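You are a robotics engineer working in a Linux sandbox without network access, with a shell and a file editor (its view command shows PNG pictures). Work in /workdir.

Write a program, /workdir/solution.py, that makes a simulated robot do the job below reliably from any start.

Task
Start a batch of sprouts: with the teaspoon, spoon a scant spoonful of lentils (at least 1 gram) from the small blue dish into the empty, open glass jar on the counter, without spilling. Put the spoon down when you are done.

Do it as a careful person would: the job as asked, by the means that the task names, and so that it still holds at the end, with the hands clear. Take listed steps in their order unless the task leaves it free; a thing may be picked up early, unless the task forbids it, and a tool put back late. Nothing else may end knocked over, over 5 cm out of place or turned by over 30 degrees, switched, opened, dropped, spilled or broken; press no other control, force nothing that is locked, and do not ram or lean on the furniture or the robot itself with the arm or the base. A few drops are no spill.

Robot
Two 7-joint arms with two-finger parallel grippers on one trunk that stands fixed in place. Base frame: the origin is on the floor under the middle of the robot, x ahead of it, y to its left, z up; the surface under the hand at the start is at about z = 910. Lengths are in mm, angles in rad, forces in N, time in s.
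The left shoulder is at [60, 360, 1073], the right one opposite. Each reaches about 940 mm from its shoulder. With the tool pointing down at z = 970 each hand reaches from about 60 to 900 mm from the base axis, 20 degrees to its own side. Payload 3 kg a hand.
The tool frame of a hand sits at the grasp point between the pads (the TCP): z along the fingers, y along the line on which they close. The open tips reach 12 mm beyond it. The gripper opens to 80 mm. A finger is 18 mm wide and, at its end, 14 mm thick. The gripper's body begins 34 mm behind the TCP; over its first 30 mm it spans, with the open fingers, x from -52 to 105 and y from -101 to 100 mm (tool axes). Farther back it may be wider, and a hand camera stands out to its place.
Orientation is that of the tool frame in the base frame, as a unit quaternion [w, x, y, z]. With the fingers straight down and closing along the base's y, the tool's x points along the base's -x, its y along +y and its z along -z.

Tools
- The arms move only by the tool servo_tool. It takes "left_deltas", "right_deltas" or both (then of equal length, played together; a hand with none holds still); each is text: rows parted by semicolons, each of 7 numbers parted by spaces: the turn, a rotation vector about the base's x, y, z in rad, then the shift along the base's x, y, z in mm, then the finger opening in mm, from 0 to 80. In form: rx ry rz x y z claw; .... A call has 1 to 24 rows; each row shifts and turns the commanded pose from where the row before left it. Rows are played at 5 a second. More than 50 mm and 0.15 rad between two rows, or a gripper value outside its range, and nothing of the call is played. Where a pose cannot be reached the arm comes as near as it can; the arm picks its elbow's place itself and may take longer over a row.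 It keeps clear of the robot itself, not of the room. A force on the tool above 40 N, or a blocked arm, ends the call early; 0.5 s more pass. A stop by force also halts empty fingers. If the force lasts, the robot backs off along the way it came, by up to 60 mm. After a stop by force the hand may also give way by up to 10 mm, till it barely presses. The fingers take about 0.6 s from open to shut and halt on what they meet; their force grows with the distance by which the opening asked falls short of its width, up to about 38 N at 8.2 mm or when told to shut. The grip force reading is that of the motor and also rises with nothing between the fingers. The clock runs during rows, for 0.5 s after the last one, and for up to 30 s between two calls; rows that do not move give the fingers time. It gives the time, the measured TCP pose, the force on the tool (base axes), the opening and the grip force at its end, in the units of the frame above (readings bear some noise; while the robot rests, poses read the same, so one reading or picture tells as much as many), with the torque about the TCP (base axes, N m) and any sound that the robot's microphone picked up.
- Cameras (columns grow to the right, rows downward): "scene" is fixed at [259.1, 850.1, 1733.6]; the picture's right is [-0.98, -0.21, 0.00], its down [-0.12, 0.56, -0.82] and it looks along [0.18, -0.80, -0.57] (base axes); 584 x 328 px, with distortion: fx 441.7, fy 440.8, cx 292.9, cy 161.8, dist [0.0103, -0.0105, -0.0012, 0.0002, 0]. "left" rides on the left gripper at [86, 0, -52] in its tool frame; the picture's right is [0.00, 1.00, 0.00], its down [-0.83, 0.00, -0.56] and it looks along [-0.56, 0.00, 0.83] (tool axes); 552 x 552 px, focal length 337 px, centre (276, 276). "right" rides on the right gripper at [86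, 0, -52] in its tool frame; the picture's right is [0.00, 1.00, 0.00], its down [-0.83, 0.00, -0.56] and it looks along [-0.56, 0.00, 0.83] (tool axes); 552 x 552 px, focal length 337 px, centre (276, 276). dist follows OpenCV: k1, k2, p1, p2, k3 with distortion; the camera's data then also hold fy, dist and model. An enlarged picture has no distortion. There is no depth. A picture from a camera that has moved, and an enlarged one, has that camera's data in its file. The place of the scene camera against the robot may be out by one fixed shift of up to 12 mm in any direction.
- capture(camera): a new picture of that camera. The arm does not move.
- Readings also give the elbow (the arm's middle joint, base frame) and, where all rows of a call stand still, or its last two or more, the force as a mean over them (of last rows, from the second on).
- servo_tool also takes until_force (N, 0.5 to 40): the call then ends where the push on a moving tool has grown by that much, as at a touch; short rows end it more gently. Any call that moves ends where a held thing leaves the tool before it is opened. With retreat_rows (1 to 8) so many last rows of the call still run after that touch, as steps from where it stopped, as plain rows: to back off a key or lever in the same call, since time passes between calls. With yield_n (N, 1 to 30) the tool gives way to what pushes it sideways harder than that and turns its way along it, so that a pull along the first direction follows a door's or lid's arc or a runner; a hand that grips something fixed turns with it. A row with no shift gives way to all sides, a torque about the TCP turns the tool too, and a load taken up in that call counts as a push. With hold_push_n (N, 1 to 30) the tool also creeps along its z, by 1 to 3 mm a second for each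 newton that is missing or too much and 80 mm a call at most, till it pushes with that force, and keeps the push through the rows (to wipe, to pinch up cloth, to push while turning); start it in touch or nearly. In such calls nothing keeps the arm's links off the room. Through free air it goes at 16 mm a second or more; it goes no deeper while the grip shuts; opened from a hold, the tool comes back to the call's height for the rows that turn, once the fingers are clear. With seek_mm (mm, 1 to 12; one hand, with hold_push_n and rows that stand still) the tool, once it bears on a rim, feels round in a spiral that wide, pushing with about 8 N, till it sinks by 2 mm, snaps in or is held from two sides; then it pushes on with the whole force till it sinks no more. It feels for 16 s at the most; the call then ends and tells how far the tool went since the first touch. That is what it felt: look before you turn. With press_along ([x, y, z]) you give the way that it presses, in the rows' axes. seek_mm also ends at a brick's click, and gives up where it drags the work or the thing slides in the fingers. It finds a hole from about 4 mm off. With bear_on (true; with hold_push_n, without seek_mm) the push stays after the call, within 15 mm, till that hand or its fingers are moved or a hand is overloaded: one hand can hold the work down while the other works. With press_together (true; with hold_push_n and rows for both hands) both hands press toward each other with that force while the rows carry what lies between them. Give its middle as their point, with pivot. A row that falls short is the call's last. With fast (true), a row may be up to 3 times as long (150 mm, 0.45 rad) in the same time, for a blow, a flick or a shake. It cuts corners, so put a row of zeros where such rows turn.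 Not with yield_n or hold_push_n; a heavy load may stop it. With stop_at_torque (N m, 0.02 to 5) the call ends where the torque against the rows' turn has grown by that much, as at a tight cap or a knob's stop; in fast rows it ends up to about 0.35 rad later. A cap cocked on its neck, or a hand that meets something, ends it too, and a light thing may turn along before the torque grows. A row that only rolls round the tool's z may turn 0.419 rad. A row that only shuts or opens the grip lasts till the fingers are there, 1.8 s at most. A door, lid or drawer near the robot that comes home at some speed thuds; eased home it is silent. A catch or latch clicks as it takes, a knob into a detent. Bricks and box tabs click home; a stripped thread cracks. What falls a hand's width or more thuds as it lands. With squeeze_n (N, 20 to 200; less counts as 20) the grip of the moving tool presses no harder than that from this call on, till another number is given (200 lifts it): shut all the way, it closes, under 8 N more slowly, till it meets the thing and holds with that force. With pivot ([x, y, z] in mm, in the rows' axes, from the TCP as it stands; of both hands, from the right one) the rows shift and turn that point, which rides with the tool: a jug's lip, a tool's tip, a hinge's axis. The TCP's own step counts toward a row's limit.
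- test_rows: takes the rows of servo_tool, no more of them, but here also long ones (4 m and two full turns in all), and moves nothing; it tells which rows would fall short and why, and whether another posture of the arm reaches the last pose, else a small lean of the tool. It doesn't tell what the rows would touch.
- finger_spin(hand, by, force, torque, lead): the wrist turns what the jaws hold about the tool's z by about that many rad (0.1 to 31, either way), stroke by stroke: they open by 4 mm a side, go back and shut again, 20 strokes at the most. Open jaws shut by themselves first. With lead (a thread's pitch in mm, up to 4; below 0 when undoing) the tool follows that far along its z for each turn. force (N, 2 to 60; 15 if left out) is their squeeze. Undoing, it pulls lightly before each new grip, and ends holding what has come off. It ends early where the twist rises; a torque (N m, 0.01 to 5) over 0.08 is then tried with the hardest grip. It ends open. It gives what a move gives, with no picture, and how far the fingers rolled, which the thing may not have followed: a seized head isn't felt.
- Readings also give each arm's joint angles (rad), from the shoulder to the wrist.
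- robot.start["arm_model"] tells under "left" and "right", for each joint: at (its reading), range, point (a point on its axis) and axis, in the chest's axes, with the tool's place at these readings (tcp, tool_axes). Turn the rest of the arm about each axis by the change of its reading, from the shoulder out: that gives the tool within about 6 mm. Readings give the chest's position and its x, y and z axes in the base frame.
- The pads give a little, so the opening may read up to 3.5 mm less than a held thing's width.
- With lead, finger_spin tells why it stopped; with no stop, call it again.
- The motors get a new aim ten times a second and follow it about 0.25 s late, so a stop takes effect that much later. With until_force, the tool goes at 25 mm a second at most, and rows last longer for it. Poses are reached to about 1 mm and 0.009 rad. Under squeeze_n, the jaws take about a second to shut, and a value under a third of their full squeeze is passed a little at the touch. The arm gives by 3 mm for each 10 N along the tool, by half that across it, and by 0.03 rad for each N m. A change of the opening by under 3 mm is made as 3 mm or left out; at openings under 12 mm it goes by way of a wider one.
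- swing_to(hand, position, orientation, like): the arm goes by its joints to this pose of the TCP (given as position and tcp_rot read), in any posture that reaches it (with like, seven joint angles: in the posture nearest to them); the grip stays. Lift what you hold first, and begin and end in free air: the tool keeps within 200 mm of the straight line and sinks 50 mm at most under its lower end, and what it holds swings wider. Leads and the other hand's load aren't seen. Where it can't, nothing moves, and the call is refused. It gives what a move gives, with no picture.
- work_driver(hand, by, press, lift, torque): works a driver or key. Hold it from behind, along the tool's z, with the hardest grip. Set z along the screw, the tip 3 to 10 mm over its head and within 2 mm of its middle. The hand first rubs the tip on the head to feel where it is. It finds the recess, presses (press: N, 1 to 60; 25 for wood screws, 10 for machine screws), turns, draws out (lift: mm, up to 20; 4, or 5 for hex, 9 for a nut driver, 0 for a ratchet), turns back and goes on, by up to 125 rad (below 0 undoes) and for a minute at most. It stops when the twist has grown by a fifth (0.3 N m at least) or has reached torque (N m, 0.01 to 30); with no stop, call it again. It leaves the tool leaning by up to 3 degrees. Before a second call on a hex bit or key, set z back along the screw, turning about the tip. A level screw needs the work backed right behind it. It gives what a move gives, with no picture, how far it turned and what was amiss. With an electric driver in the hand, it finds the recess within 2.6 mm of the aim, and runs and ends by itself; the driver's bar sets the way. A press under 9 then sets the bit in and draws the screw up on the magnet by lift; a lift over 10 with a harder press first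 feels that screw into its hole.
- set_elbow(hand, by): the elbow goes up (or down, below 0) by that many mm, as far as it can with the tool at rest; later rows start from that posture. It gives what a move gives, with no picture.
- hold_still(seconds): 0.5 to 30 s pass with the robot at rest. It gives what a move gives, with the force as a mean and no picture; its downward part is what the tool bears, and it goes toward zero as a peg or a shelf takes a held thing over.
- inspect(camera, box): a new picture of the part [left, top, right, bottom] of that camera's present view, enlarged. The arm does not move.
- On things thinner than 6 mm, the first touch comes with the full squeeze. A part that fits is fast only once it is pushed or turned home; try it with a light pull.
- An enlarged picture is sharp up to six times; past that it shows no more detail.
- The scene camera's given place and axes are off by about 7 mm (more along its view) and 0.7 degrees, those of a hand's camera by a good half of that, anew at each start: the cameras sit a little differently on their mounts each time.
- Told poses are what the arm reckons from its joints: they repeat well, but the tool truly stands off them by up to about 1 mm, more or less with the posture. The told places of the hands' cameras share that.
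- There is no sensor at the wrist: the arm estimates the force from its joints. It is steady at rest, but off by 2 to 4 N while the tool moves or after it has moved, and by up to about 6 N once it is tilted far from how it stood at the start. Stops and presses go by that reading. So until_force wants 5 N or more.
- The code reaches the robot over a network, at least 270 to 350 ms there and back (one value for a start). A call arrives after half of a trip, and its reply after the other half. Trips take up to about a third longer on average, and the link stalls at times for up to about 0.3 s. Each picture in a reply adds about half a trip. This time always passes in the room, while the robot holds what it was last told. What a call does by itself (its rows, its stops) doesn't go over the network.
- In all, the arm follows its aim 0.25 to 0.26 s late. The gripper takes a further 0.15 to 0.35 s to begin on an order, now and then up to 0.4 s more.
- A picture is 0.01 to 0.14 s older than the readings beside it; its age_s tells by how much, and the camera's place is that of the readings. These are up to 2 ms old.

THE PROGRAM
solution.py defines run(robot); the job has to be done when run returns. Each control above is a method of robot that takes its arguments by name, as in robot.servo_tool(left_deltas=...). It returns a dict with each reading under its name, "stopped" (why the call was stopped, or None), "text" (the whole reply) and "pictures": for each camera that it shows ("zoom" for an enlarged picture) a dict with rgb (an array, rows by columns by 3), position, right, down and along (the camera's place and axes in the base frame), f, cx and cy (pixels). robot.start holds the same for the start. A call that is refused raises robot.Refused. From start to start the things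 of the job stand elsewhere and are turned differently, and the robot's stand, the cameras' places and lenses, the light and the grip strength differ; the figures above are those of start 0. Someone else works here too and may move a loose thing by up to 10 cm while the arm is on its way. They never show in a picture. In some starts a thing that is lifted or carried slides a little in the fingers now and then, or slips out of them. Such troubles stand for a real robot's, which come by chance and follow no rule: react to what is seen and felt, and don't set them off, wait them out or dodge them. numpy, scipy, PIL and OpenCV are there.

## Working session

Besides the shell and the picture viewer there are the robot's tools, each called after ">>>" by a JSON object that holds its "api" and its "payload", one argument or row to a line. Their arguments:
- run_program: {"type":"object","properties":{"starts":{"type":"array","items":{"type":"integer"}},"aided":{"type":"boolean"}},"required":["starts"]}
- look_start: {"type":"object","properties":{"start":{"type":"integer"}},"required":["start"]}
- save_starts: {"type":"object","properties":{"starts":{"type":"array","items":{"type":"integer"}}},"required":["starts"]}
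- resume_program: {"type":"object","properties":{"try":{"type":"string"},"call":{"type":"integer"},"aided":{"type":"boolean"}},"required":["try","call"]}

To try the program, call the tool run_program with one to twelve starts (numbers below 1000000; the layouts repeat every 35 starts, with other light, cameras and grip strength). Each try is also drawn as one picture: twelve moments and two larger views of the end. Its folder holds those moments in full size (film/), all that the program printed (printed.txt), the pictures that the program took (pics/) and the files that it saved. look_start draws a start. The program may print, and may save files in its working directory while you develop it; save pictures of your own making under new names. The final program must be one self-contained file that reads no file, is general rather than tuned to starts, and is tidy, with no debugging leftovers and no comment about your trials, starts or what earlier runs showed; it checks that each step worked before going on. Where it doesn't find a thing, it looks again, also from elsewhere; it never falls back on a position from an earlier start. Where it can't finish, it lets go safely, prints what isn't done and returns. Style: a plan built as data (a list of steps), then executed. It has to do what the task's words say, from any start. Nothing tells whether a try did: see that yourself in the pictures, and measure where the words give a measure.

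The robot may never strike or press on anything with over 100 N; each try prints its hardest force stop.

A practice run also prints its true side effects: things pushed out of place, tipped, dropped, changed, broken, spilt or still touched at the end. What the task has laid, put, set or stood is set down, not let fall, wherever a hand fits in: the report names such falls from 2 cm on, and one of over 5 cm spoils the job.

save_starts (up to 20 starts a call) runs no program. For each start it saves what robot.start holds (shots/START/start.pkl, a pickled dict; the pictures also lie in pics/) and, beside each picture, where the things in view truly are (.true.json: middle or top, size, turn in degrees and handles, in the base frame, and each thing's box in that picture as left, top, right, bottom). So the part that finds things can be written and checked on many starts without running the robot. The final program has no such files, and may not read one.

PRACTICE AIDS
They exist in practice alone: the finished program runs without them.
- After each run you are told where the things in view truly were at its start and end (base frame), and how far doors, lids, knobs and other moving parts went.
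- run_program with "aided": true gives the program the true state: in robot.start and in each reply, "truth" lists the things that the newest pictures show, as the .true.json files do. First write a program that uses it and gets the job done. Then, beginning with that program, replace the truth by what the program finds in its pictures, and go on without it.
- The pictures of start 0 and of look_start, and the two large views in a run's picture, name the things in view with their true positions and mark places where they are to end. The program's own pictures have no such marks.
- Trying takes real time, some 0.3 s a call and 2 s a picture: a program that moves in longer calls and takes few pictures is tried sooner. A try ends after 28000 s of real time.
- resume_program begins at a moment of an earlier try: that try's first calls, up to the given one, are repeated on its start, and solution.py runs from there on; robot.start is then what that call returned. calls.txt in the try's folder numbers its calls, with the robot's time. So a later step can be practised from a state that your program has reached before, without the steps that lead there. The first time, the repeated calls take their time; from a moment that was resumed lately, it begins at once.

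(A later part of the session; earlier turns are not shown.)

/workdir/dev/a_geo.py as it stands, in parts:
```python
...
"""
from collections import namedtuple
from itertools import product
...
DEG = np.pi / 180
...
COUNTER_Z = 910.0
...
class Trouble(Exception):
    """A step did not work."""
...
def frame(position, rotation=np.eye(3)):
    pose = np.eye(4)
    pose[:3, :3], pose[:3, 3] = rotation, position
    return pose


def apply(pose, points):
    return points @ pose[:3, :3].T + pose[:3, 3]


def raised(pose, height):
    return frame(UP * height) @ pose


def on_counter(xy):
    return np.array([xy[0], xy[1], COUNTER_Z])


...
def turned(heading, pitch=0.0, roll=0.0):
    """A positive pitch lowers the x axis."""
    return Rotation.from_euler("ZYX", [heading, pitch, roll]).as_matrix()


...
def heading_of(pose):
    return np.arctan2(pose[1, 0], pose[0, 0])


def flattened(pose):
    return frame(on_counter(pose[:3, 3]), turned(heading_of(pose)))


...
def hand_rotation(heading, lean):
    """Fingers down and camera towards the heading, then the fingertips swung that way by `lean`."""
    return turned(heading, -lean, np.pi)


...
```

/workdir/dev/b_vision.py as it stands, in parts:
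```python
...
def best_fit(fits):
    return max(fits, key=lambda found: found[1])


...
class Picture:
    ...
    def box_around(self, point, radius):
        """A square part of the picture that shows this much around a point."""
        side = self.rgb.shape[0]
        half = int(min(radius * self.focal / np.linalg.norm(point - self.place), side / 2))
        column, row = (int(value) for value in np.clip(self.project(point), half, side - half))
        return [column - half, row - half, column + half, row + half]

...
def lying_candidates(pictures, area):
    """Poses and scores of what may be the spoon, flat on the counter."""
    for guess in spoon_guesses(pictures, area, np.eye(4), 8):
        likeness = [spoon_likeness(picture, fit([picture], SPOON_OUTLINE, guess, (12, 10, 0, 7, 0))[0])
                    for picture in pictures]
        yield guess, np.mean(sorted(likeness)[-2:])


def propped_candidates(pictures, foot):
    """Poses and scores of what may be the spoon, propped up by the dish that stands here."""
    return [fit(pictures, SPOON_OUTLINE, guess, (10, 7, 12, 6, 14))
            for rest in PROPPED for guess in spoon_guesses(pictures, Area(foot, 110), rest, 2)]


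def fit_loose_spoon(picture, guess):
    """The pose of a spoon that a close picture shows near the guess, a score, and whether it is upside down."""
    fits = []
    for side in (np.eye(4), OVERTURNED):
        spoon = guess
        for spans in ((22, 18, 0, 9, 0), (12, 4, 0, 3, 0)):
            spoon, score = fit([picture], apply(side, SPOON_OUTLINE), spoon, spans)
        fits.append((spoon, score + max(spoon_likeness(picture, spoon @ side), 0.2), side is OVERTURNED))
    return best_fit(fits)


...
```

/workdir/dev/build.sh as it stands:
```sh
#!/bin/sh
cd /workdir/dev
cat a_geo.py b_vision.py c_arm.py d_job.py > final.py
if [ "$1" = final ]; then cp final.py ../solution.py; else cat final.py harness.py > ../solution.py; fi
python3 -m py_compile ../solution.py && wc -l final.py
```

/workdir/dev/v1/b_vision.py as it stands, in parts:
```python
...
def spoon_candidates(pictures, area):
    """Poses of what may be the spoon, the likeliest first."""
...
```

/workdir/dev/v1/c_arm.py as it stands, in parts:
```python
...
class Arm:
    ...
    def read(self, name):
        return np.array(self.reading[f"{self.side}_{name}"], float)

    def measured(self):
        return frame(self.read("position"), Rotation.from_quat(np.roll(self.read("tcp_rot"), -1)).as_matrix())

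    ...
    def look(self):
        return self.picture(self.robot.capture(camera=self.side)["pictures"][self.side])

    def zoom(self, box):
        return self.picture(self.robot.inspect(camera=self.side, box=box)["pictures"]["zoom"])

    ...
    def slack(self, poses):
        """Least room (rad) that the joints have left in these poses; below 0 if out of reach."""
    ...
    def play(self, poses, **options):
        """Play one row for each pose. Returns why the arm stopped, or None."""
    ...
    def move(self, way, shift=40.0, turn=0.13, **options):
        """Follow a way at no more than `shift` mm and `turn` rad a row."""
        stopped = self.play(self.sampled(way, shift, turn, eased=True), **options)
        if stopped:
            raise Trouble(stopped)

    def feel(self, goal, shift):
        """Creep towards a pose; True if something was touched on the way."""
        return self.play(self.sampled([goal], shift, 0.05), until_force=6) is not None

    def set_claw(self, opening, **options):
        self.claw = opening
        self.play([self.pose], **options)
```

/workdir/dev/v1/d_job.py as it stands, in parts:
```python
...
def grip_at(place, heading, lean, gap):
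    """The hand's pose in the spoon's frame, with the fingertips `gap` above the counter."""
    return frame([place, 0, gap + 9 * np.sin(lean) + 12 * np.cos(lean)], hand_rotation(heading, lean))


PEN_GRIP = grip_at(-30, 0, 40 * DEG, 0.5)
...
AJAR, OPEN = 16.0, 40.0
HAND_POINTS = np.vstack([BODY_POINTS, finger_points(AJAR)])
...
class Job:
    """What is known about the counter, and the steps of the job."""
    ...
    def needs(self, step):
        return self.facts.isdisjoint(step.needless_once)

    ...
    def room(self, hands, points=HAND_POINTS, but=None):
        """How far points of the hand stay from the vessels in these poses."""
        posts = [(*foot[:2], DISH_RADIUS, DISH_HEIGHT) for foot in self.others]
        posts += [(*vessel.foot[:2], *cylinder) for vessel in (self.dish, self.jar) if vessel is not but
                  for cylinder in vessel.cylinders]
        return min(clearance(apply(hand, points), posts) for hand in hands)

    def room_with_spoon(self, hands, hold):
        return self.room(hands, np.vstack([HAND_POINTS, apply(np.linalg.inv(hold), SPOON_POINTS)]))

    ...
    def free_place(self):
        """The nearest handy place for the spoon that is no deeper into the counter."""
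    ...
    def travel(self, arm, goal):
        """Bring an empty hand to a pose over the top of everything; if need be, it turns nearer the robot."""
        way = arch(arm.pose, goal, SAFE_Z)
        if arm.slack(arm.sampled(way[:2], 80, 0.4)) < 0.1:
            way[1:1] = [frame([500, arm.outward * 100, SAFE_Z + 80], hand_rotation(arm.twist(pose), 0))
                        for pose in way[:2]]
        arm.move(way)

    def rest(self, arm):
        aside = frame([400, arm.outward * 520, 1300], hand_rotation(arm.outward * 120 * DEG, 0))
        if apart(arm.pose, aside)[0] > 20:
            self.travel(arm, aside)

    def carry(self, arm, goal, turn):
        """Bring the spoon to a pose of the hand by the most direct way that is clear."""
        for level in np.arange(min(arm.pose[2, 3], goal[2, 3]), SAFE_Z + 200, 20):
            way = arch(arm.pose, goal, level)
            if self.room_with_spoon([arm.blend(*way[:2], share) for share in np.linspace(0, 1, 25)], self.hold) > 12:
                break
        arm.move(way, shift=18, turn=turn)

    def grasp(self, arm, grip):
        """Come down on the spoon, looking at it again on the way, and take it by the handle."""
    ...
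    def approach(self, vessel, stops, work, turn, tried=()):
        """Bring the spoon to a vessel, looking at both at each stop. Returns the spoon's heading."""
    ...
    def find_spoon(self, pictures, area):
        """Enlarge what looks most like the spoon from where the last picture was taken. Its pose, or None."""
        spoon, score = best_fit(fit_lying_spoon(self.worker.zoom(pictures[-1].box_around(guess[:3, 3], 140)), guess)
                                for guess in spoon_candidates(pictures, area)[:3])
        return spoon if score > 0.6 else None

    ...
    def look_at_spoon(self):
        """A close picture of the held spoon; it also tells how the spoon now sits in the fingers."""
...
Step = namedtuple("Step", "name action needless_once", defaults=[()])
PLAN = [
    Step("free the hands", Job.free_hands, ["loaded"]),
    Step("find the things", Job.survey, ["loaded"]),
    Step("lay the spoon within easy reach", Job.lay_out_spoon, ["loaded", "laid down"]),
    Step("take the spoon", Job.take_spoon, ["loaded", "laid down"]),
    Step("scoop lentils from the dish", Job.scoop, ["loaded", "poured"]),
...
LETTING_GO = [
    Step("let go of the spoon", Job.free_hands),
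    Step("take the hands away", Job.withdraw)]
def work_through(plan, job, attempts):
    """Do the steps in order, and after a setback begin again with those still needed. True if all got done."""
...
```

```bash
cd /workdir/dev; cat d_job.py
```

```text
# ----------------------------------------------------------------------------------------- job

def grip_at(place, heading, lean, gap):
    """The hand's pose in the spoon's frame, with the fingertips `gap` above the counter."""
    return frame([place, 0, gap + 9 * np.sin(lean) + 12 * np.cos(lean)], hand_rotation(heading, lean))


PEN_GRIP = grip_at(-30, 0, 40 * DEG, 0.5)
LAYING_OUT_GRIPS = [   # by the middle; failing that, by the neck or by the handle's end
    [grip_at(-5, 0, 0, 4), grip_at(-5, np.pi, 0, 4)],
    [grip_at(6, 0, 0, 4), grip_at(6, np.pi, 20 * DEG, 3), grip_at(-55, 0, 15 * DEG, 0.5)]]
AJAR, OPEN = 16.0, 40.0
HAND_POINTS = np.vstack([BODY_POINTS, finger_points(AJAR)])
SAFE_Z = COUNTER_Z + JAR_HEIGHT + 40
FULL, EMPTY = 0.42, 0.15   # shares of the spoon's bowl that lentils cover
LEAST_GRAMS = 1.1

LOOKOUTS = [   # shift of the aim from AHEAD, hand's heading and lean in degrees, distance
    ((0, 0, 0), 160, 5, 520), ((0, -40, 0), 95, 5, 460), ((0, 0, 0), 20, 40, 460),
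    ((-30, -160, 0), 10, 40, 380), ((0, -150, 0), 125, 0, 470), ((0, 120, 0), 200, 5, 480),
    ((0, 150, 0), 100, 5, 480), ((0, 150, 0), 30, 40, 450)]

# Ways of the spoon's tip: ahead of the vessel's middle, height, pitch in degrees.
TO_DISH = [(5, 95, 12), (20, 64, 38)]
DIPPING = [(0, 45, 50), (-6, 24, 53)]
STROKE = [(-6, 7, 52), (12, 7, 42), (30, 7, 32), (32, 16, 25), (34, 30, 14), (34, 45, 2), (28, 66, -12)]
SETTLING = [(22, 88, -24), (26, 62, 2)]
EMPTYING = [(15, 50, 15), (0, 40, 55)]
ABOVE_DISH = (26, JAR_HEIGHT + 33, -5)
TO_JAR = [(-45, JAR_HEIGHT + 33, -5), (20, JAR_HEIGHT + 24, 0)]
TIPPING = [(18, JAR_HEIGHT + 8, 12), (13, JAR_HEIGHT - 7, 28), (8, JAR_HEIGHT - 16, 45), (0, JAR_HEIGHT - 20, 68)]
OUT_OF_JAR = [(0, JAR_HEIGHT + 15, 55), (15, JAR_HEIGHT + 30, 10)]


class Vessel:
    """The dish or the jar: its looks, its shape as upright cylinders, and where it stands."""

    def __init__(self, name, outline, least_score, cylinders):
        self.name, self.outline, self.least_score, self.cylinders = name, outline, least_score, cylinders
        self.foot = None

    def confirm(self, picture, strictness=1.0):
        """Whether a close picture shows it about where it stood; if so, that place is corrected."""
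        foot, score = fit_vessel(picture, self.foot, self.outline)
        if score < strictness * self.least_score or np.linalg.norm(foot - self.foot) > 14:
            return False
        self.foot = foot
        return True


class Job:
    """What is known about the counter, and the steps of the job."""

    def __init__(self, robot):
        self.robot = robot
        self.arms = self.worker, self.helper = Arm(robot, "left"), Arm(robot, "right")
        self.dish = Vessel("dish", BLUE_RIM_OUTLINE, 0.33, [(DISH_RADIUS, DISH_HEIGHT)])
        self.jar = Vessel("jar", JAR_OUTLINE[:-1], 0.17, [(JAR_RADIUS, JAR_SHOULDER), (NECK_RADIUS, JAR_HEIGHT)])
        self.others = []     # feet of other vessels
        self.spoon = None    # where it lies, or lay last
        self.hold = None     # the hand's pose in the frame of the spoon that it holds
        self.laying = None   # the same, as it was when the spoon left the counter
        self.spoonfuls = 0
        self.facts = set()

    def needs(self, step):
        return self.facts.isdisjoint(step.needless_once)

    # Room and reach

    def room(self, hands, points=HAND_POINTS, but=None):
        """How far points of the hand stay from the vessels in these poses."""
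        posts = [(*foot[:2], DISH_RADIUS, DISH_HEIGHT) for foot in self.others]
        posts += [(*vessel.foot[:2], *cylinder) for vessel in (self.dish, self.jar) if vessel is not but
                  for cylinder in vessel.cylinders]
        return min(clearance(apply(hand, points), posts) for hand in hands)

    def room_with_spoon(self, hands, hold):
        return self.room(hands, np.vstack([HAND_POINTS, apply(np.linalg.inv(hold), SPOON_POINTS)]))

    def handy(self, spoon, slack, room):
        """Whether the working hand can take a spoon that lies so."""
        hand = spoon @ PEN_GRIP
        return (np.cos(heading_of(spoon)) > 0.5 and self.room_with_spoon([hand], PEN_GRIP) > room
                and self.worker.slack([hand, raised(hand, 120)]) > slack)

    def free_place(self):
        """The nearest handy place for the spoon that is no deeper into the counter."""
        for shift in sorted(((x, y, 0) for x in range(-200, 1, 20) for y in range(-300, 301, 20)), key=np.linalg.norm):
            place = frame(self.spoon[:3, 3] + shift, turned(20 * DEG))
            place[0, 3] = max(place[0, 3], NEAREST_X)
            if self.handy(place, 0.35, 25):
                return place
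        raise Trouble("there is no free place for the spoon")

    def best_grip(self, place):
        """The arm and the grip that bring the spoon to a place with the least turning and straining."""
        for grips in LAYING_OUT_GRIPS:
            choices = []
            for arm, grip in product(self.arms, grips):
                hands = [self.spoon @ grip, place @ grip]
                slack = arm.slack(hands + [raised(hand, 120) for hand in hands])
                if slack > 0.05 and self.room(hands) > 2:
                    choices.append((abs(arm.twist(hands[0]) - arm.twist(hands[1])) - 20 * min(slack, 0.4), arm, grip))
            if choices:
                return min(choices, key=lambda choice: choice[0])[1:]
        raise Trouble("neither hand can get at the spoon")

    def tip_way(self, foot, heading, way):
        """Hand poses that lead the spoon's tip along a way at a vessel."""
        return [placed(SPOON_TIP, foot + along(heading) * ahead + UP * height, turned(heading, pitch * DEG))
                @ self.hold for ahead, height, pitch in way]

    def best_heading(self, vessel, way, tried=()):
        """The heading of the spoon that leaves hand and joints the most room along a way."""
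        def ease(heading):
            hands = self.tip_way(vessel.foot, heading, way)
            return min(self.room(hands, BODY_POINTS, but=vessel) / 60, self.worker.slack(hands))

        headings = np.arange(-20, 121, 5) * DEG
        eases = np.array([ease(heading) for heading in headings])
        if eases.max() < 0.05:
            raise Trouble(f"there is no room for the hand at the {vessel.name}")
        for heading in tried:
            eases[np.abs(headings - heading) < 18 * DEG] /= 4
        return headings[eases.argmax()]

    # Motions

    def travel(self, arm, goal):
        """Bring an empty hand to a pose over the top of everything; if need be, it turns nearer the robot."""
        way = arch(arm.pose, goal, SAFE_Z)
        if arm.slack(arm.sampled(way[:2], 80, 0.4)) < 0.1:
            way[1:1] = [frame([500, arm.outward * 100, SAFE_Z + 80], hand_rotation(arm.twist(pose), 0))
                        for pose in way[:2]]
        arm.move(way)

    def rest(self, arm):
        aside = frame([400, arm.outward * 520, 1300], hand_rotation(arm.outward * 120 * DEG, 0))
        if apart(arm.pose, aside)[0] > 20:
            self.travel(arm, aside)

    def carry(self, arm, goal, turn):
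        """Bring the spoon to a pose of the hand by the most direct way that is clear."""
        for level in np.arange(min(arm.pose[2, 3], goal[2, 3]), SAFE_Z + 200, 20):
            way = arch(arm.pose, goal, level)
            if self.room_with_spoon([arm.blend(*way[:2], share) for share in np.linspace(0, 1, 25)], self.hold) > 12:
                break
        arm.move(way, shift=18, turn=turn)

    def grasp(self, arm, grip):
        """Come down on the spoon, looking at it again on the way, and take it by the handle."""
        self.rest(self.helper if arm is self.worker else self.worker)
        arm.claw = OPEN
        self.travel(arm, raised(self.spoon @ grip, 120))
        self.confirm_lying_spoon(arm)
        arm.move([raised(self.spoon @ grip, 40)], shift=15, until_force=10)
        self.confirm_lying_spoon(arm)
        arm.claw = AJAR
        arm.move([raised(self.spoon @ grip, height) for height in (25, 4)], shift=15, until_force=10)
        if apply(grip, HAND_POINTS)[:, 2].min() < 1:
            if not arm.feel(raised(arm.pose, -10), 1):
                raise Trouble("the fingers did not find the counter")
            arm.play([raised(arm.pose, 0.5)])
        arm.set_claw(0)
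        if not 2 < arm.read("opening") < 12:
            raise Trouble("the fingers did not close on the handle")
        arm.holding = True
        self.hold = self.laying = np.linalg.inv(self.spoon) @ arm.measured()

    def lay(self, arm, place):
        """Lower the spoon on to the counter, let go and check that it stayed there."""
        arm.move([raised(place @ self.laying, 28)], shift=15, until_force=10)
        arm.feel(raised(place @ self.laying, 0.5), 3)
        self.spoon = flattened(arm.measured() @ np.linalg.inv(self.hold))
        arm.holding = False
        arm.set_claw(AJAR)
        arm.move([raised(arm.pose, 120)], shift=20)
        self.confirm_lying_spoon(arm)

    def approach(self, vessel, stops, work, turn, tried=()):
        """Bring the spoon to a vessel, looking at both at each stop. Returns the spoon's heading."""
        for strictness in (1.0, 0.8, 0.6, 0.6):
            heading = self.best_heading(vessel, stops + work, tried)
            for stop in stops:
                self.carry(self.worker, *self.tip_way(vessel.foot, heading, [stop]), turn)
                if not vessel.confirm(self.look_at_spoon(), strictness):
                    self.look_around(vessel, heading)
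                    break
            else:
                return heading
        raise Trouble(f"the {vessel.name} cannot be made out from near by")

    # Looks

    def find_spoon(self, pictures, area):
        """Enlarge what looks most like the spoon from where the last picture was taken. Its pose, or None."""
        spoon, score = best_fit(fit_lying_spoon(self.worker.zoom(pictures[-1].box_around(guess[:3, 3], 140)), guess)
                                for guess in spoon_candidates(pictures, area)[:3])
        return spoon if score > 0.6 else None

    def confirm_lying_spoon(self, arm):
        spoon, score = fit_lying_spoon(arm.look(), self.spoon)
        if score < 0.55:
            raise Trouble("the spoon does not lie where it was")
        self.spoon = spoon

    def look_at_spoon(self):
        """A close picture of the held spoon; it also tells how the spoon now sits in the fingers."""
        picture, hand = self.worker.look(), self.worker.measured()
        spoon = measure_held_spoon(picture, hand, self.hold)
        if spoon is None:
            raise Trouble("the spoon does not sit right in the fingers")
        self.hold = np.linalg.inv(spoon) @ hand
        return picture

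    def load(self):
        """The share of the spoon's bowl that lentils cover."""
        picture = self.look_at_spoon()
        return lentil_share(picture, apply(self.worker.measured() @ np.linalg.inv(self.hold), BOWL_INSIDE))

    def look_around(self, vessel, heading):
        """Find a vessel again from higher up, with the spoon kept level."""
        pictures = []
        for side in (-70, 0, 70):
            spot = vessel.foot - along(self.worker.bearing(vessel.foot) + side * DEG) * 90
            goal, = self.tip_way(spot, heading, [(0, JAR_HEIGHT + 160, -3)])
            self.worker.move(arch(self.worker.pose, goal, SAFE_Z + 40), shift=18, turn=0.04)
            pictures.append(self.look_at_spoon())
        area = Area(vessel.foot, 150)
        foot = find_jar(pictures, area) if vessel is self.jar else find_ramekins(pictures, area)[0]
        if foot is None:
            raise Trouble(f"the {vessel.name} is not to be seen")
        vessel.foot = foot

    # Steps

    def free_hands(self):
        """Lay the spoon down if a hand holds it: where it lay, unless that place is now taken."""
        for arm in self.arms:
            if arm.holding:
                free = self.room_with_spoon([self.spoon @ self.laying], self.laying) > 2
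                place = self.spoon if free else self.free_place()
                self.carry(arm, raised(place @ self.laying, 100), turn=0.08)
                self.lay(arm, place)
            elif arm.claw < AJAR:
                arm.set_claw(AJAR)

    def survey(self):
        """Look at the counter from one place after another until dish, jar and spoon are found."""
        arm, area, pictures = self.worker, Area(AHEAD, (270, 420)), []
        dish = jar = spoon = None
        self.rest(self.helper)
        arm.claw = 80.0
        for shift, heading, lean, distance in LOOKOUTS:
            self.travel(arm, looking_at(AHEAD + shift, heading * DEG, lean * DEG, distance))
            pictures = pictures[-2:] + [arm.look()]
            if len(pictures) < 3:
                continue
            if dish is None:
                dish, self.others = find_ramekins(pictures, area)
            if jar is None:
                jar = find_jar(pictures, area)
            if spoon is None:
                spoon = self.find_spoon(pictures, area)
            if not any(thing is None for thing in (dish, jar, spoon)):
                self.dish.foot, self.jar.foot, self.spoon = dish, jar, spoon
                return
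        missing = [name for name, thing in dict(dish=dish, jar=jar, spoon=spoon).items() if thing is None]
        raise Trouble(f"no {' and no '.join(missing)} is to be seen")

    def lay_out_spoon(self):
        if self.handy(self.spoon, 0.2, 12):
            return
        place = self.free_place()
        arm, grip = self.best_grip(place)
        self.grasp(arm, grip)
        arm.move([raised(arm.pose, 28)], shift=15)
        self.carry(arm, raised(place @ self.laying, 28), turn=0.1)
        self.lay(arm, place)

    def take_spoon(self):
        self.grasp(self.worker, PEN_GRIP)
        self.worker.move([raised(self.worker.pose, 75)], shift=15)
        self.look_at_spoon()

    def scoop(self):
        """Draw the spoon along the dish's bottom and up its wall; rock it so that loose lentils fall back."""
        arm, tried = self.worker, []
        for _ in range(4):
            heading = self.approach(self.dish, TO_DISH, DIPPING + STROKE + SETTLING + [ABOVE_DISH], 0.08, tried)
            distance, angle = apart(self.hold, PEN_GRIP)
            if distance > 14 or angle > 14 * DEG:
                raise Trouble("the spoon has slid too far in the fingers")
            arm.move(self.tip_way(self.dish.foot, heading, DIPPING), shift=10)
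            arm.move(self.tip_way(self.dish.foot, heading, STROKE), shift=4, turn=0.04)
            self.look_at_spoon()
            for hand in self.tip_way(self.dish.foot, heading, SETTLING):
                arm.move([hand], shift=8, turn=0.06)
            if self.load() > FULL:
                self.facts.add("loaded")
                arm.move(self.tip_way(self.dish.foot, heading, [ABOVE_DISH]), shift=15, turn=0.04)
                return
            arm.move(self.tip_way(self.dish.foot, heading, EMPTYING), shift=5, turn=0.06)
            tried.append(heading)
        raise Trouble("the spoon does not come up with enough lentils")

    def pour(self):
        """Lower the spoon's tip into the jar's mouth while tipping it."""
        arm = self.worker
        heading = self.approach(self.jar, TO_JAR, TIPPING + OUT_OF_JAR, 0.04)
        arm.move(self.tip_way(self.jar.foot, heading, TO_JAR[-1:] + TIPPING), shift=5, turn=0.04)
        if self.load() > EMPTY:
            arm.move(self.tip_way(self.jar.foot, heading, TIPPING[::-1]), shift=5, turn=0.06)
            raise Trouble("the lentils did not leave the spoon")
        self.spoonfuls += 1
        self.facts = {"poured"}
        arm.move(self.tip_way(self.jar.foot, heading, OUT_OF_JAR), shift=12, turn=0.1)

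    def put_down(self):
        self.free_hands()
        self.facts.add("laid down")

    def check_jar(self):
        self.travel(self.worker, looking_at(self.jar.foot, 30 * DEG, 34 * DEG, 330))
        picture = self.worker.look()
        if not self.jar.confirm(picture, 0.8):
            raise Trouble("the jar is no longer where it was")
        grams = grams_in_jar(self.worker.zoom(picture.box_around(self.jar.foot, 70)), self.jar.foot)
        print(f"About {grams:.1f} g of lentils are in the jar.")
        if grams < LEAST_GRAMS:
            if self.spoonfuls < 2:
                self.facts.clear()
            raise Trouble("that is too little")

    def withdraw(self):
        for arm in self.arms:
            self.rest(arm)


Step = namedtuple("Step", "name action needless_once", defaults=[()])

PLAN = [
    Step("free the hands", Job.free_hands, ["loaded"]),
    Step("find the things", Job.survey, ["loaded"]),
    Step("lay the spoon within easy reach", Job.lay_out_spoon, ["loaded", "laid down"]),
    Step("take the spoon", Job.take_spoon, ["loaded", "laid down"]),
    Step("scoop lentils from the dish", Job.scoop, ["loaded", "poured"]),
    Step("tip the lentils into the jar", Job.pour, ["poured"]),
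    Step("put the spoon down", Job.put_down, ["laid down"]),
    Step("see that enough is in the jar", Job.check_jar),
    Step("take the hands away", Job.withdraw)]

LETTING_GO = [
    Step("let go of the spoon", Job.free_hands),
    Step("take the hands away", Job.withdraw)]


def work_through(plan, job, attempts):
    """Do the steps in order, and after a setback begin again with those still needed. True if all got done."""
    for _ in range(attempts):
        pending = list(plan)
        try:
            while pending:
                if job.needs(pending[0]):
                    pending[0].action(job)
                pending.pop(0)
            return True
        except (Trouble, job.robot.Refused) as trouble:
            print(f"Setback at '{pending[0].name}': {trouble}")
            if not job.worker.holding:
                job.facts.discard("loaded")
    print("Not done:", "; ".join(step.name for step in pending if job.needs(step)))
    return False


def run(robot):
    job = Job(robot)
    if not work_through(PLAN, job, attempts=12):
        work_through(LETTING_GO, job, attempts=3)
```

```bash
cd /workdir/dev; cat harness.py; cat inject.py; cat mkinj.py; cat an.py
```

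```text
import pickle as _pk, sys as _sys, copy as _cp
TR={}; LOG=[]; JOB=[]; NOTES=[]
class _Proxy:
    def __init__(s,r): s._r=r; s.start=r.start; s.Refused=r.Refused; s.last=r.start; s._note(r.start)
    def _note(s,rep):
        for t in rep.get('truth',[]): TR[t['name']]=t
    def __getattr__(s,n):
        def f(**k):
            j=JOB[0]; st=_cp.deepcopy(dict(hold=j.hold,spoon=j.spoon,dish=j.dish.foot,jar=j.jar.foot,cam=[a.camera_places for a in j.arms]))
            rep=getattr(s._r,n)(**k); s._note(rep)
            if 'left_position' in rep: s.last=rep
            fr=_sys._getframe(1); tags=[]
            while fr and fr.f_code.co_name not in('run','work_through'): tags.append(fr.f_code.co_name); fr=fr.f_back
            LOG.append(dict(call=n,tags=tags,state=st,notes=[],args={a:b for a,b in k.items() if 'deltas' not in a},truth=dict(TR),seen=[t['name'] for t in rep.get('truth',[])],
                            text=rep.get('text','')[-300:],reading={a:b for a,b in s.last.items() if a.startswith(('left_','right_','clock','stopped','sound'))}))
            return rep
        return f
_init=Job.__init__
def _i(s,r): JOB.append(s); _init(s,r)
Job.__init__=_i
def _spy(n):
    g=globals()[n]
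    def f(*a):
        r=g(*a)
        if LOG: LOG[-1]['notes'].append((n,r[1] if 'fit' in n else r))
        return r
    globals()[n]=f
for _n in('best_fit','lentil_share','fit_lying_spoon','grams_in_jar'): _spy(_n)
_run=run
def run(robot):
    try: _run(_Proxy(robot))
    finally: _pk.dump(LOG,open('log.pkl','wb'))

_run2=run
def run(robot):
    key=tuple(np.round(robot.start['left_position']).astype(int)[:2]); mode,arg=MODES[KEYS[key]]; print('MODE',mode,arg)
    first=[1]
    if mode=='grip':
        LAYING_OUT_GRIPS[:]=[[LAYING_OUT_GRIPS[1][arg]],LAYING_OUT_GRIPS[0]]
    if mode in('dish','jar'):
        ap=Job.approach
        def approach(s,v,*a):
            if v.name==mode and first: first.pop(); v.foot=v.foot+[*arg,0]
            return ap(s,v,*a)
        Job.approach=approach
    if mode=='drop':
        ca=Job.carry
        def carry(s,arm,goal,turn):
            if first and _sys._getframe(1).f_code.co_name=='approach':
                first.pop(); ca(s,arm,arm.blend(arm.pose,goal,arg),turn); arm.holding=False; arm.set_claw(16); raise SpoonLost('test drop')
            ca(s,arm,goal,turn)
        Job.carry=carry
    if mode=='few': globals()['LEAST_GRAMS']=arg
    if mode=='full': globals()['FULL']=arg
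    wt=work_through
    globals()['work_through']=lambda p,j,attempts: wt(p,j,min(attempts,4))
    _run2(robot)
import sys,os
from common import *
M=eval(sys.argv[1]); K={tuple(int(v) for v in np.round(load(s)[0]['left_position'])[:2]):s for s in M}
assert len(K)==len(M)
os.system('./build.sh'); open('../solution.py','a').write(f'\nMODES={M}\nKEYS={K}\n'+open('inject.py').read())
from vt import *
for run in allruns(*sys.argv[1:]):
    L=pickle.load(open(f'/workdir/runs/{run}/log.pkl','rb')); o=[]; held=[];like=[]
    for e,n in zip(L,L[1:]+L[-1:]):
        t=e['tags']; N=e['notes']; bf=[v for k,v in N if k=='best_fit']; st=n['state']; tr=e['truth']
        if e['call'] not in('capture','inspect'): continue
        if 'look_at_spoon' in t:
            held.append(bf[0]); h=st['hold']; s=''
            if 'approach' in t and len(bf)>1:
                v='dish' if 'scoop' in t else 'jar'; s=f'{v[0]}{bf[1]:.2f}'.replace('0.','.')+f"({h[0,3]:.0f}/{np.arcsin(h[2,0])/DEG:.0f})"
                if tr and v=='dish':
                    S=hand(e)@np.linalg.inv(h); T=true_spoon(e)
                    if tr['teaspoon']['tilt']>25: s+=' tipz%.1f'%(apply(S,SPOON_TIP)-apply(T,SPOON_TIP))[2]
            if 'look_around' in t: s='LA'
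            for k,v in N:
                if k=='lentil_share': s+=f'L{v:.2f}'.replace('0.','.')
            if s: o.append(s)
        elif e['call']=='inspect' and 'survey' in t or 'grasp' in t or 'lay' in t: like+=[('z' if e['call']=='inspect' else '')+f'{v*100:.0f}' for k,v in N if k=='fit_lying_spoon']
        elif 'check_jar' in t: o+=[f'c{v:.2f}' for k,v in N if k!='lentil_share']
    print(run[9:],'like',','.join(like),'held%.2f'%min(held+[1]),*o)
```

```bash
cd /workdir/dev; diff v1/d_job.py d_job.py; grep -n "def spoon_candidates" -A32 v1/b_vision.py; cat vt.py common.py mm.py ends.py stops.py t21.py
```

```text
231:def spoon_candidates(pictures, area):
232-    """Poses of what may be the spoon, the likeliest first."""
233-    spectra = area.spectra(pictures, 7)
234-    best = headings = np.zeros(area.inside.shape)
235-    for heading in np.arange(0, 360, 4) * DEG:
236-        turn = turned(heading).T
237-        scores = pooled(jointly([area.match(spectra, BOWL_OUTLINE @ turn, BOWL_HALO @ turn),
238-                                 area.match(spectra, HANDLE_OUTLINE @ turn, HANDLE_HALO @ turn)]))
239-        best, headings = np.maximum(scores, best), np.where(scores > best, heading, headings)
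240-    candidates = []
241-    for cell in area.peaks(best, 8, 30):
242-        guess = frame(area.points[cell], turned(headings[cell]))
243-        likeness = [spoon_likeness(picture, fit([picture], SPOON_OUTLINE, guess, (12, 10, 0, 7, 0))[0])
244-                    for picture in pictures]
245-        candidates.append((np.mean(sorted(likeness)[-2:]), guess))
246-    return [guess for _, guess in sorted(candidates, key=lambda candidate: -candidate[0])]
247-
248-
249-def fit_lying_spoon(picture, guess):
250-    """The pose of a spoon that a close picture shows near the guess, and a score."""
251-    for spans in ((22, 18, 2, 9, 0), (12, 4, 0, 3, 0)):
252-        guess, score = fit([picture], SPOON_OUTLINE, guess, spans)
253-    return flattened(guess), score + spoon_likeness(picture, guess)
254-
255-
256-def measure_held_spoon(picture, hand, hold):
257-    """The pose of the spoon, which may have slid or tilted between the fingers, or None."""
258-    spoon, score = best_fit(fit([picture], HELD_OUTLINE, hand @ np.linalg.inv(hold), spans, handle_line(hold[0, 3] + 5))
259-                            for spans in ((8, 3, 3, 3, 10), (24, 2, 4, 2, 26)))
260-    return spoon if score > 0.3 else None
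261-
262-
263-def lentil_share(picture, points):
exec(open('/workdir/dev/a_geo.py').read()); exec(open('/workdir/dev/b_vision.py').read())
from common import load,pic,runpics,montage,gam,ortho
import glob,time,sys,pickle
np.set_printoptions(suppress=True,linewidth=200,precision=2)
def allruns(*pats): return [d.split('/')[-1] for p in pats for d in sorted(glob.glob(f'/workdir/runs/{p}*'))]
def foot(e,n): return on_counter(e['truth'][n]['centre'])
def H_of(r,c): return frame(r[c+'_position'],Rotation.from_quat(np.roll(r[c+'_tcp_rot'],-1)).as_matrix())
_M={}
def mount(run,c):
    if (run,c) not in _M:
        o=[]
        for e in [e for e in runpics(run) if e['args']['camera']==c and e['call']=='capture'][:3]:
            H=H_of(e['reading'],c); p=Picture(pic(e['file']),apply(H,CAMERA_IN_TOOL))
            o.append(apply(np.linalg.inv(fit([p],finger_outline(e['reading'][c+'_opening']),H,(15,13,15,0,0))[0]),p.place))
        _M[run,c]=np.median(o,0)
    return _M[run,c]
def P(e):
    c=e['args']['camera']; return Picture(pic(e['file']),apply(H_of(e['reading'],c),mount(e['file'].split('/')[3],c)))
def surveys(run):
    L=runpics(run); out=[]; cur=[]
    for e in L+[dict(tag='')]:
        if e['tag'].startswith('survey'): cur.append(e)
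        elif cur: out.append(cur); cur=[]
    return out
def hand(e): r=e['reading']; return frame(r['left_position'],Rotation.from_quat(np.roll(r['left_tcp_rot'],-1)).as_matrix())
def true_spoon(e):
    t=e['truth']['teaspoon']; c=np.array(t['centre']); h=np.array(t['handles'][0]); sg=1 if h[2]-c[2]>2 else -1
    return placed(np.array([0,0,7.]),c,turned(t['yaw']*DEG,sg*t['tilt']*DEG))
import pickle, json, glob, numpy as np
def load(s):
    d=pickle.load(open(f'/workdir/shots/{s}/start.pkl','rb'))
    T={}
    for f in glob.glob(f'/workdir/shots/{s}/pics/*.true.json'):
        for t in json.load(open(f))['things']:
            T.setdefault(t['name'],dict(t,boxes={}))['boxes'][f.split('_')[-1].split('.')[0]]=t.get('box')
    return d,T
import cv2
def montage(ims,cols,path,scale=1.0,labels=None):
    ims=[np.ascontiguousarray(i) for i in ims]
    if scale!=1: ims=[cv2.resize(i,None,fx=scale,fy=scale,interpolation=cv2.INTER_AREA if scale<1 else cv2.INTER_CUBIC) for i in ims]
    h=max(i.shape[0] for i in ims); w=max(i.shape[1] for i in ims)
    rows=(len(ims)+cols-1)//cols
    M=np.zeros((rows*h,cols*w,3),np.uint8)
    for k,i in enumerate(ims):
        if i.ndim==2: i=np.dstack([i]*3)
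        y,x=(k//cols)*h,(k%cols)*w
        M[y:y+i.shape[0],x:x+i.shape[1]]=i
        if labels: cv2.putText(M,str(labels[k]),(x+3,y+16),0,0.5,(255,255,0),1)
    cv2.imwrite(path,M[...,::-1])
def pic(path):
    path=path.replace('.png','').replace('.json','')
    p=json.load(open(path+'.json'))
    for k in ('position','right','down','along'): p[k]=np.array(p[k],float)
    p['rgb']=np.ascontiguousarray(cv2.imread(path+'.png')[...,::-1]); return p
def proj(p,P):
    d=np.asarray(P,float)-p['position']; z=d@p['along']
    return np.stack([p['cx']+p['f']*(d@p['right'])/z-0.5,p['cy']+p.get('fy',p['f'])*(d@p['down'])/z-0.5],-1)
def ortho(p,o,ex,ey,xr,yr,s):
    x=np.arange(xr[0],xr[1],1/s); y=np.arange(yr[1],yr[0],-1/s)
    P=np.asarray(o,float)+x[None,:,None]*np.asarray(ex,float)+y[:,None,None]*np.asarray(ey,float)
    uv=proj(p,P).astype(np.float32)
    return cv2.remap(p['rgb'],uv[...,0],uv[...,1],cv2.INTER_CUBIC)
def gam(im,g=0.6): return (255*(im/255.)**g).astype(np.uint8)
def grid(im,xr,yr,s,step=10):
    im=im.copy(); o=im.copy()
    for x in range(int(np.ceil(xr[0]/step))*step,xr[1],step):
        u=int(round((x-xr[0])*s)); cv2.line(o,(u,0),(u,im.shape[0]),(0,255,0),1); cv2.putText(im,str(x),(u+2,12),0,0.4,(255,255,0),1);cv2.putText(o,str(x),(u+2,12),0,0.4,(255,255,0),1)
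    for y in range(int(np.ceil(yr[0]/step))*step,yr[1],step):
        v=int(round((yr[1]-y)*s)); cv2.line(o,(0,v),(im.shape[1],v),(0,255,0),1); cv2.putText(im,str(y),(2,v-2),0,0.4,(255,255,0),1);cv2.putText(o,str(y),(2,v-2),0,0.4,(255,255,0),1)
    return cv2.addWeighted(im,0.7,o,0.3,0)
def runpics(run):
    """own pictures of a run with their log entries"""
    import os
    d=glob.glob(f'/workdir/runs/{run}')[0]
    L=[e for e in pickle.load(open(d+'/log.pkl','rb')) if e['call'] in('capture','inspect')]
    F=[f for f in sorted(glob.glob(d+'/pics/*.png')) if not os.path.basename(f).startswith('000')]
    assert len(L)==len(F),(run,len(L),len(F))
    for e,f in zip(L,F): e['file']=f; e['tag']='/'.join(t for t in e['tags'][::-1] if t!='look')
    return L
import sys
from common import *
ims=[];lab=[]
for a in sys.argv[3:]:
    r,ii=a.split(':'); L=runpics(r.replace('_','_start'))
    for i in eval('['+ii+']'): ims.append(gam(pic(L[i]['file'])['rgb'],.8)); lab.append(f"{r} {i} {L[i]['tag'][:14]}")
montage(ims,int(sys.argv[1]),'/tmp/m1.png',float(sys.argv[2]),lab)
import sys
from common import *
ims=[];lab=[]
for d in [d for a in sys.argv[1:] for d in sorted(glob.glob(f'/workdir/runs/{a}*'))]:
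    n=d.split('/')[-1]; L=runpics(n)
    sc=[e for e in L if e['tag'].startswith('pour/approach')][-1:]
    w=[e for e in L if e['tag'].startswith('check_jar')][-1:]
    row=[cv2.resize(pic(e['file'])['rgb'][80:300,206:346],None,fx=1.2,fy=1.2) for e in sc]+[cv2.resize(pic(e['file'])['rgb'][60:492,60:492],(264,264),interpolation=cv2.INTER_AREA) for e in w]
    if row: ims.append(gam(np.hstack(row),0.8)); lab.append(n)
montage(ims,4,'/tmp/m1.png',1,lab)
import sys,pickle,glob,numpy as np
for d in sorted(glob.glob(f'/workdir/runs/{sys.argv[1]}*')):
    L=pickle.load(open(d+'/log.pkl','rb'))
    for i,e in enumerate(L):
        r=e['reading']; st=r.get('stopped')
        back = i+1<len(L) and L[i+1]['tags'][-1]in('set_claw','let_go') 
        if e['call']=='servo_tool' and e['tags'][-1]not in('set_claw','let_go') and (back or (st and 'feel' not in e['tags'])):
            print(d.split('_')[-1],i,'/'.join(e['tags'][::-1]),(st or '')[:25],np.round(r['left_position']).astype(int),np.round(r['left_joint angles'],1),r['left_opening'])
from vt import *
for run in allruns(*sys.argv[1:]):
  for sv in surveys(run)[1:2]:
    e=sv[-1]; t=e['truth']['teaspoon']; C=[P(e) for e in sv if e['call']=='capture']; print(run,t['centre'],t['yaw'],t['tilt'],len(C))
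    for k in range(len(C)-2):
        ps=C[k:k+3]; t0=time.time(); c=sorted(propped_candidates(ps,foot(e,'lentil dish')),key=lambda c:-c[1])
        print(' prop',*['%s %d %d %.2f;'%(apply(S,UP*7).round(),heading_of(S)/DEG,-np.arcsin(S[2,0])/DEG,sc) for S,sc in c[:4]],round(time.time()-t0))
        c=sorted(lying_candidates(ps,Area(AHEAD,(270,420))),key=lambda c:-c[1])
        print(' flat',*['%s %d %.2f;'%(apply(S,UP*7).round(),heading_of(S)/DEG,sc) for S,sc in c[:2]])
```

```bash
cd /workdir/dev; diff -q v1/d_job.py d_job.py; python3 - <<'E'
s=open('d_job.py').read()
def rep(a,b):
    global s
    assert s.count(a)==1,(s.count(a),a)
    s=s.replace(a,b)
rep('''LAYING_OUT_GRIPS = [   # by the middle; failing that, by the neck or by the handle's end
    [grip_at(-5, 0, 0, 4), grip_at(-5, np.pi, 0, 4)],
    [grip_at(6, 0, 0, 4), grip_at(6, np.pi, 20 * DEG, 3), grip_at(-55, 0, 15 * DEG, 0.5)]]
''','''LAYING_OUT_GRIPS = [   # by the handle's middle; failing that, by its neck or its end
    [grip_at(-22, 0, 0, 3), grip_at(-22, np.pi, 0, 3)],
    [grip_at(6, 0, 0, 6), grip_at(6, np.pi, 20 * DEG, 5), grip_at(-55, 0, 15 * DEG, 0.5)]]
TURNING_GRIP = grip_at(-59, 0, 50 * DEG, 2.5)
SWIVELLING = [frame([70 - 129 * np.cos(pitch), 0, 129 * np.sin(pitch)], hand_rotation(np.pi, -pitch))
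              for pitch in np.linspace(63, 8, 12) * DEG]   # the hand's arc about the spoon's tip
''')
rep('''        return (np.cos(heading_of(spoon)) > 0.5 and self.room_with_spoon([hand], PEN_GRIP) > room
                and self.worker.slack([hand, raised(hand, 120)]) > slack)
''','''        return (spoon[2, 3] < COUNTER_Z + 1 and np.cos(heading_of(spoon)) > 0.5
                and self.room_with_spoon([hand], PEN_GRIP) > room
                and self.worker.slack([hand, raised(hand, 120)]) > slack)
''')
rep("place = frame(self.spoon[:3, 3] + shift, turned(20 * DEG))","place = frame(on_counter(self.spoon[:3, 3] + shift), turned(20 * DEG))")
rep('''            for arm, grip in product(self.arms, grips):
                hands =''','''            for arm, grip in product(self.arms, grips):
                grip = raised(grip, -np.clip(height_of(self.spoon @ grip) - 6, 0, 10))   # deeper, if propped up
                hands =''')
rep('''

class Vessel:''','''

def height_of(hand):
    """How far the fingertips are above the counter."""
    return apply(hand, HAND_POINTS)[:, 2].min() - COUNTER_Z


class Vessel:''')
a=s.index("    def grasp(self"); b=s.index("    def approach(self")
s=s[:a]+'''    def hover(self, arm, grip):
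        """Come down to just above the spoon, looking at it again on the way."""
        self.rest(self.helper if arm is self.worker else self.worker)
        arm.claw = OPEN
        self.travel(arm, raised(self.spoon @ grip, 120))
        self.confirm_loose_spoon(arm)
        arm.move([raised(self.spoon @ grip, 40)], shift=15, until_force=10)
        self.confirm_loose_spoon(arm)

    def pinch(self, arm, grip):
        """Take the spoon by the handle. Where that lies very low, the fingers feel for the counter first."""
        goal = self.spoon @ grip
        low = height_of(goal) < 2
        arm.claw = AJAR
        arm.move([raised(goal, 25), raised(goal, 4 if low else 0)], shift=15, until_force=10)
        if low:
            if not arm.feel(raised(arm.pose, -10), 1):
                raise Trouble("the fingers did not find the counter")
            arm.play([raised(arm.pose, 0.5)])
        arm.set_claw(0)
        if not 2 < arm.read("opening") < 12:
            raise Trouble("the fingers did not close on the handle")
        arm.holding = True
        self.hold = self.laying = np.linalg.inv(self.spoon) @ arm.measured()

    def let_go(self, arm, place):
        """Open the fingers, lift them and check that the spoon stayed at this place."""
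        self.spoon, arm.holding = place, False
        arm.set_claw(AJAR)
        arm.move([raised(arm.pose, 120)], shift=20)
        self.confirm_loose_spoon(arm)

    def lay(self, arm, place):
        arm.move([raised(place @ self.laying, 28)], shift=15, until_force=10)
        arm.feel(raised(place @ self.laying, 0.5), 3)
        self.let_go(arm, flattened(arm.measured() @ np.linalg.inv(self.hold)))

    def turn_over(self):
        """Swing the spoon past the upright, set its tip down and let it swivel between the sinking fingers."""
        arm, place = self.worker, self.free_place()
        way = [place @ hand for hand in (raised(SWIVELLING[0], 70), *SWIVELLING)]
        if self.room([self.spoon @ TURNING_GRIP, *way]) < 2 or arm.slack(way) < 0.05:
            raise Trouble("there is no room to turn the spoon over")
        self.hover(arm, TURNING_GRIP)
        self.pinch(arm, TURNING_GRIP)
        arm.move([raised(arm.pose, 170)], shift=15)
        self.carry(arm, way[0], turn=0.1)
        arm.move(way[1:], shift=6, turn=0.05)
        self.let_go(arm, place)

'''+s[b:]
a=s.index("    def find_spoon(self"); b=s.index("    def look_at_spoon(self")
s=s[:a]+'''    def find_spoon(self, pictures, area, dish):
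        """Enlarge what looks most like the spoon from where the last picture was taken. Its pose, or None."""
        spoon, score, _ = best_fit(
            fit_loose_spoon(self.worker.zoom(pictures[-1].box_around(guess[:3, 3], 140)), guess)
            for guess in spoon_candidates(pictures, area, dish))
        return spoon if score > 0.62 else None

    def confirm_loose_spoon(self, arm):
        spoon, score, overturned = fit_loose_spoon(arm.look(), self.spoon)
        if score < 0.55:
            raise Trouble("the spoon does not lie where it was")
        self.spoon, self.overturned = spoon, overturned

'''+s[b:]
rep("spoon = self.find_spoon(pictures, area)","spoon = self.find_spoon(pictures, area, dish)")
rep('''        self.grasp(arm, grip)
''','''        self.hover(arm, grip)
        self.pinch(arm, grip)
''')
rep('''    def take_spoon(self):
        self.grasp(self.worker, PEN_GRIP)
''','''    def reach_for_spoon(self):
        self.hover(self.worker, PEN_GRIP)
        if self.overturned:
            self.turn_over()
            self.hover(self.worker, PEN_GRIP)
        if self.overturned:
            raise Trouble("the spoon still lies upside down")

    def take_spoon(self):
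        self.pinch(self.worker, PEN_GRIP)
''')
rep('''        self.hold = None ''','''        self.overturned = False
        self.hold = None ''')
rep('''    Step("take the spoon", Job''','''    Step("see that it lies bowl up", Job.reach_for_spoon, ["loaded", "laid down"]),
    Step("take the spoon", Job''')
a=s.index("def work_through(")
s=s[:a]+'''def work_through(plan, job, patience):
    """Do the steps in order, and after a setback begin again with those still needed. True if all got done.

    It gives up when one step has failed `patience` times; a spoon that slips counts for less.
    """
    setbacks, pending = Counter(), list(plan)
    while pending:
        step = pending[0]
        try:
            if job.needs(step):
                step.action(job)
            pending.pop(0)
        except (Trouble, job.robot.Refused) as trouble:
            print(f"Setback at '{step.name}': {trouble}")
            if not job.worker.holding:
                job.facts.discard("loaded")
            setbacks[step.name] += 0.4 if isinstance(trouble, SpoonLost) else 1
            if setbacks[step.name] >= patience:
                print("Not done:", "; ".join(step.name for step in pending if job.needs(step)))
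                return False
            pending = list(plan)
    return True


def run(robot):
    job = Job(robot)
    if not work_through(PLAN, job, patience=5):
        work_through(LETTING_GO, job, patience=3)
'''
open('d_job.py','w').write(s)

s=open('a_geo.py').read(); rep("from collections import namedtuple","from collections import Counter, namedtuple"); open('a_geo.py','w').write(s)
s=open('b_vision.py').read()
rep('''def fit_loose_spoon(''','''def spoon_candidates(pictures, area, dish):
    """The likeliest poses of the spoon. Where nothing on the counter is clearly it, it may have fallen on the dish."""
    lying = sorted(lying_candidates(pictures, area), key=lambda candidate: -candidate[1])
    if lying[0][1] < 0.3 and dish is not None:
        spoon, score = best_fit(propped_candidates(pictures, dish))
        if score > 0.4:
            return [spoon]
    return [spoon for spoon, _ in lying[:3]]


def fit_loose_spoon(''')
open('b_vision.py','w').write(s)
for f in('harness.py','an.py'):
    s=open(f).read().replace('fit_lying_spoon','fit_loose_spoon').replace("'grasp' in t or 'lay' in t","'hover' in t or 'let_go' in t"); open(f,'w').write(s)
s=open('inject.py').read().replace("lambda p,j,attempts: wt(p,j,min(attempts,4))","lambda p,j,patience: wt(p,j,min(patience,3))"); open('inject.py','w').write(s)
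E
grep -h MODE /workdir/runs/021*/printed.txt; ls -d /workdir/runs/021*; ./build.sh
```

```text
MODE drop 1.0
MODE grip 2
MODE jar (-90, 0)
MODE grip 0
MODE dish (-20, 15)
MODE grip 1
MODE drop 0.5
MODE drop 0.7
MODE grip 2
MODE dish (-60, -60)
MODE jar (-70, 70)
MODE jar (20, 10)
/workdir/runs/021_start0
/workdir/runs/021_start1
/workdir/runs/021_start12
/workdir/runs/021_start17
/workdir/runs/021_start18
/workdir/runs/021_start2
/workdir/runs/021_start26
/workdir/runs/021_start29
/workdir/runs/021_start3
/workdir/runs/021_start4
/workdir/runs/021_start6
/workdir/runs/021_start7
1051 final.py
```

```bash
cd /workdir/dev; python3 mkinj.py "{0:('drop',1.0),26:('drop',0.5),29:('drop',0.7),5:('drop',0.9),8:('drop',0.4),9:('drop',0.6),10:('drop',0.8),7:('jar',(20,10))}"; tail -30 ../solution.py | head -5
```

```text
1051 final.py
    try: _run(_Proxy(robot))
    finally: _pk.dump(LOG,open('log.pkl','wb'))

MODES={0: ('drop', 1.0), 26: ('drop', 0.5), 29: ('drop', 0.7), 5: ('drop', 0.9), 8: ('drop', 0.4), 9: ('drop', 0.6), 10: ('drop', 0.8), 7: ('jar', (20, 10))}
KEYS={(547, 161): 0, (484, 230): 26, (514, 303): 29, (532, 235): 5, (571, 276): 8, (603, 335): 9, (632, 260): 10, (494, 243): 7}
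```

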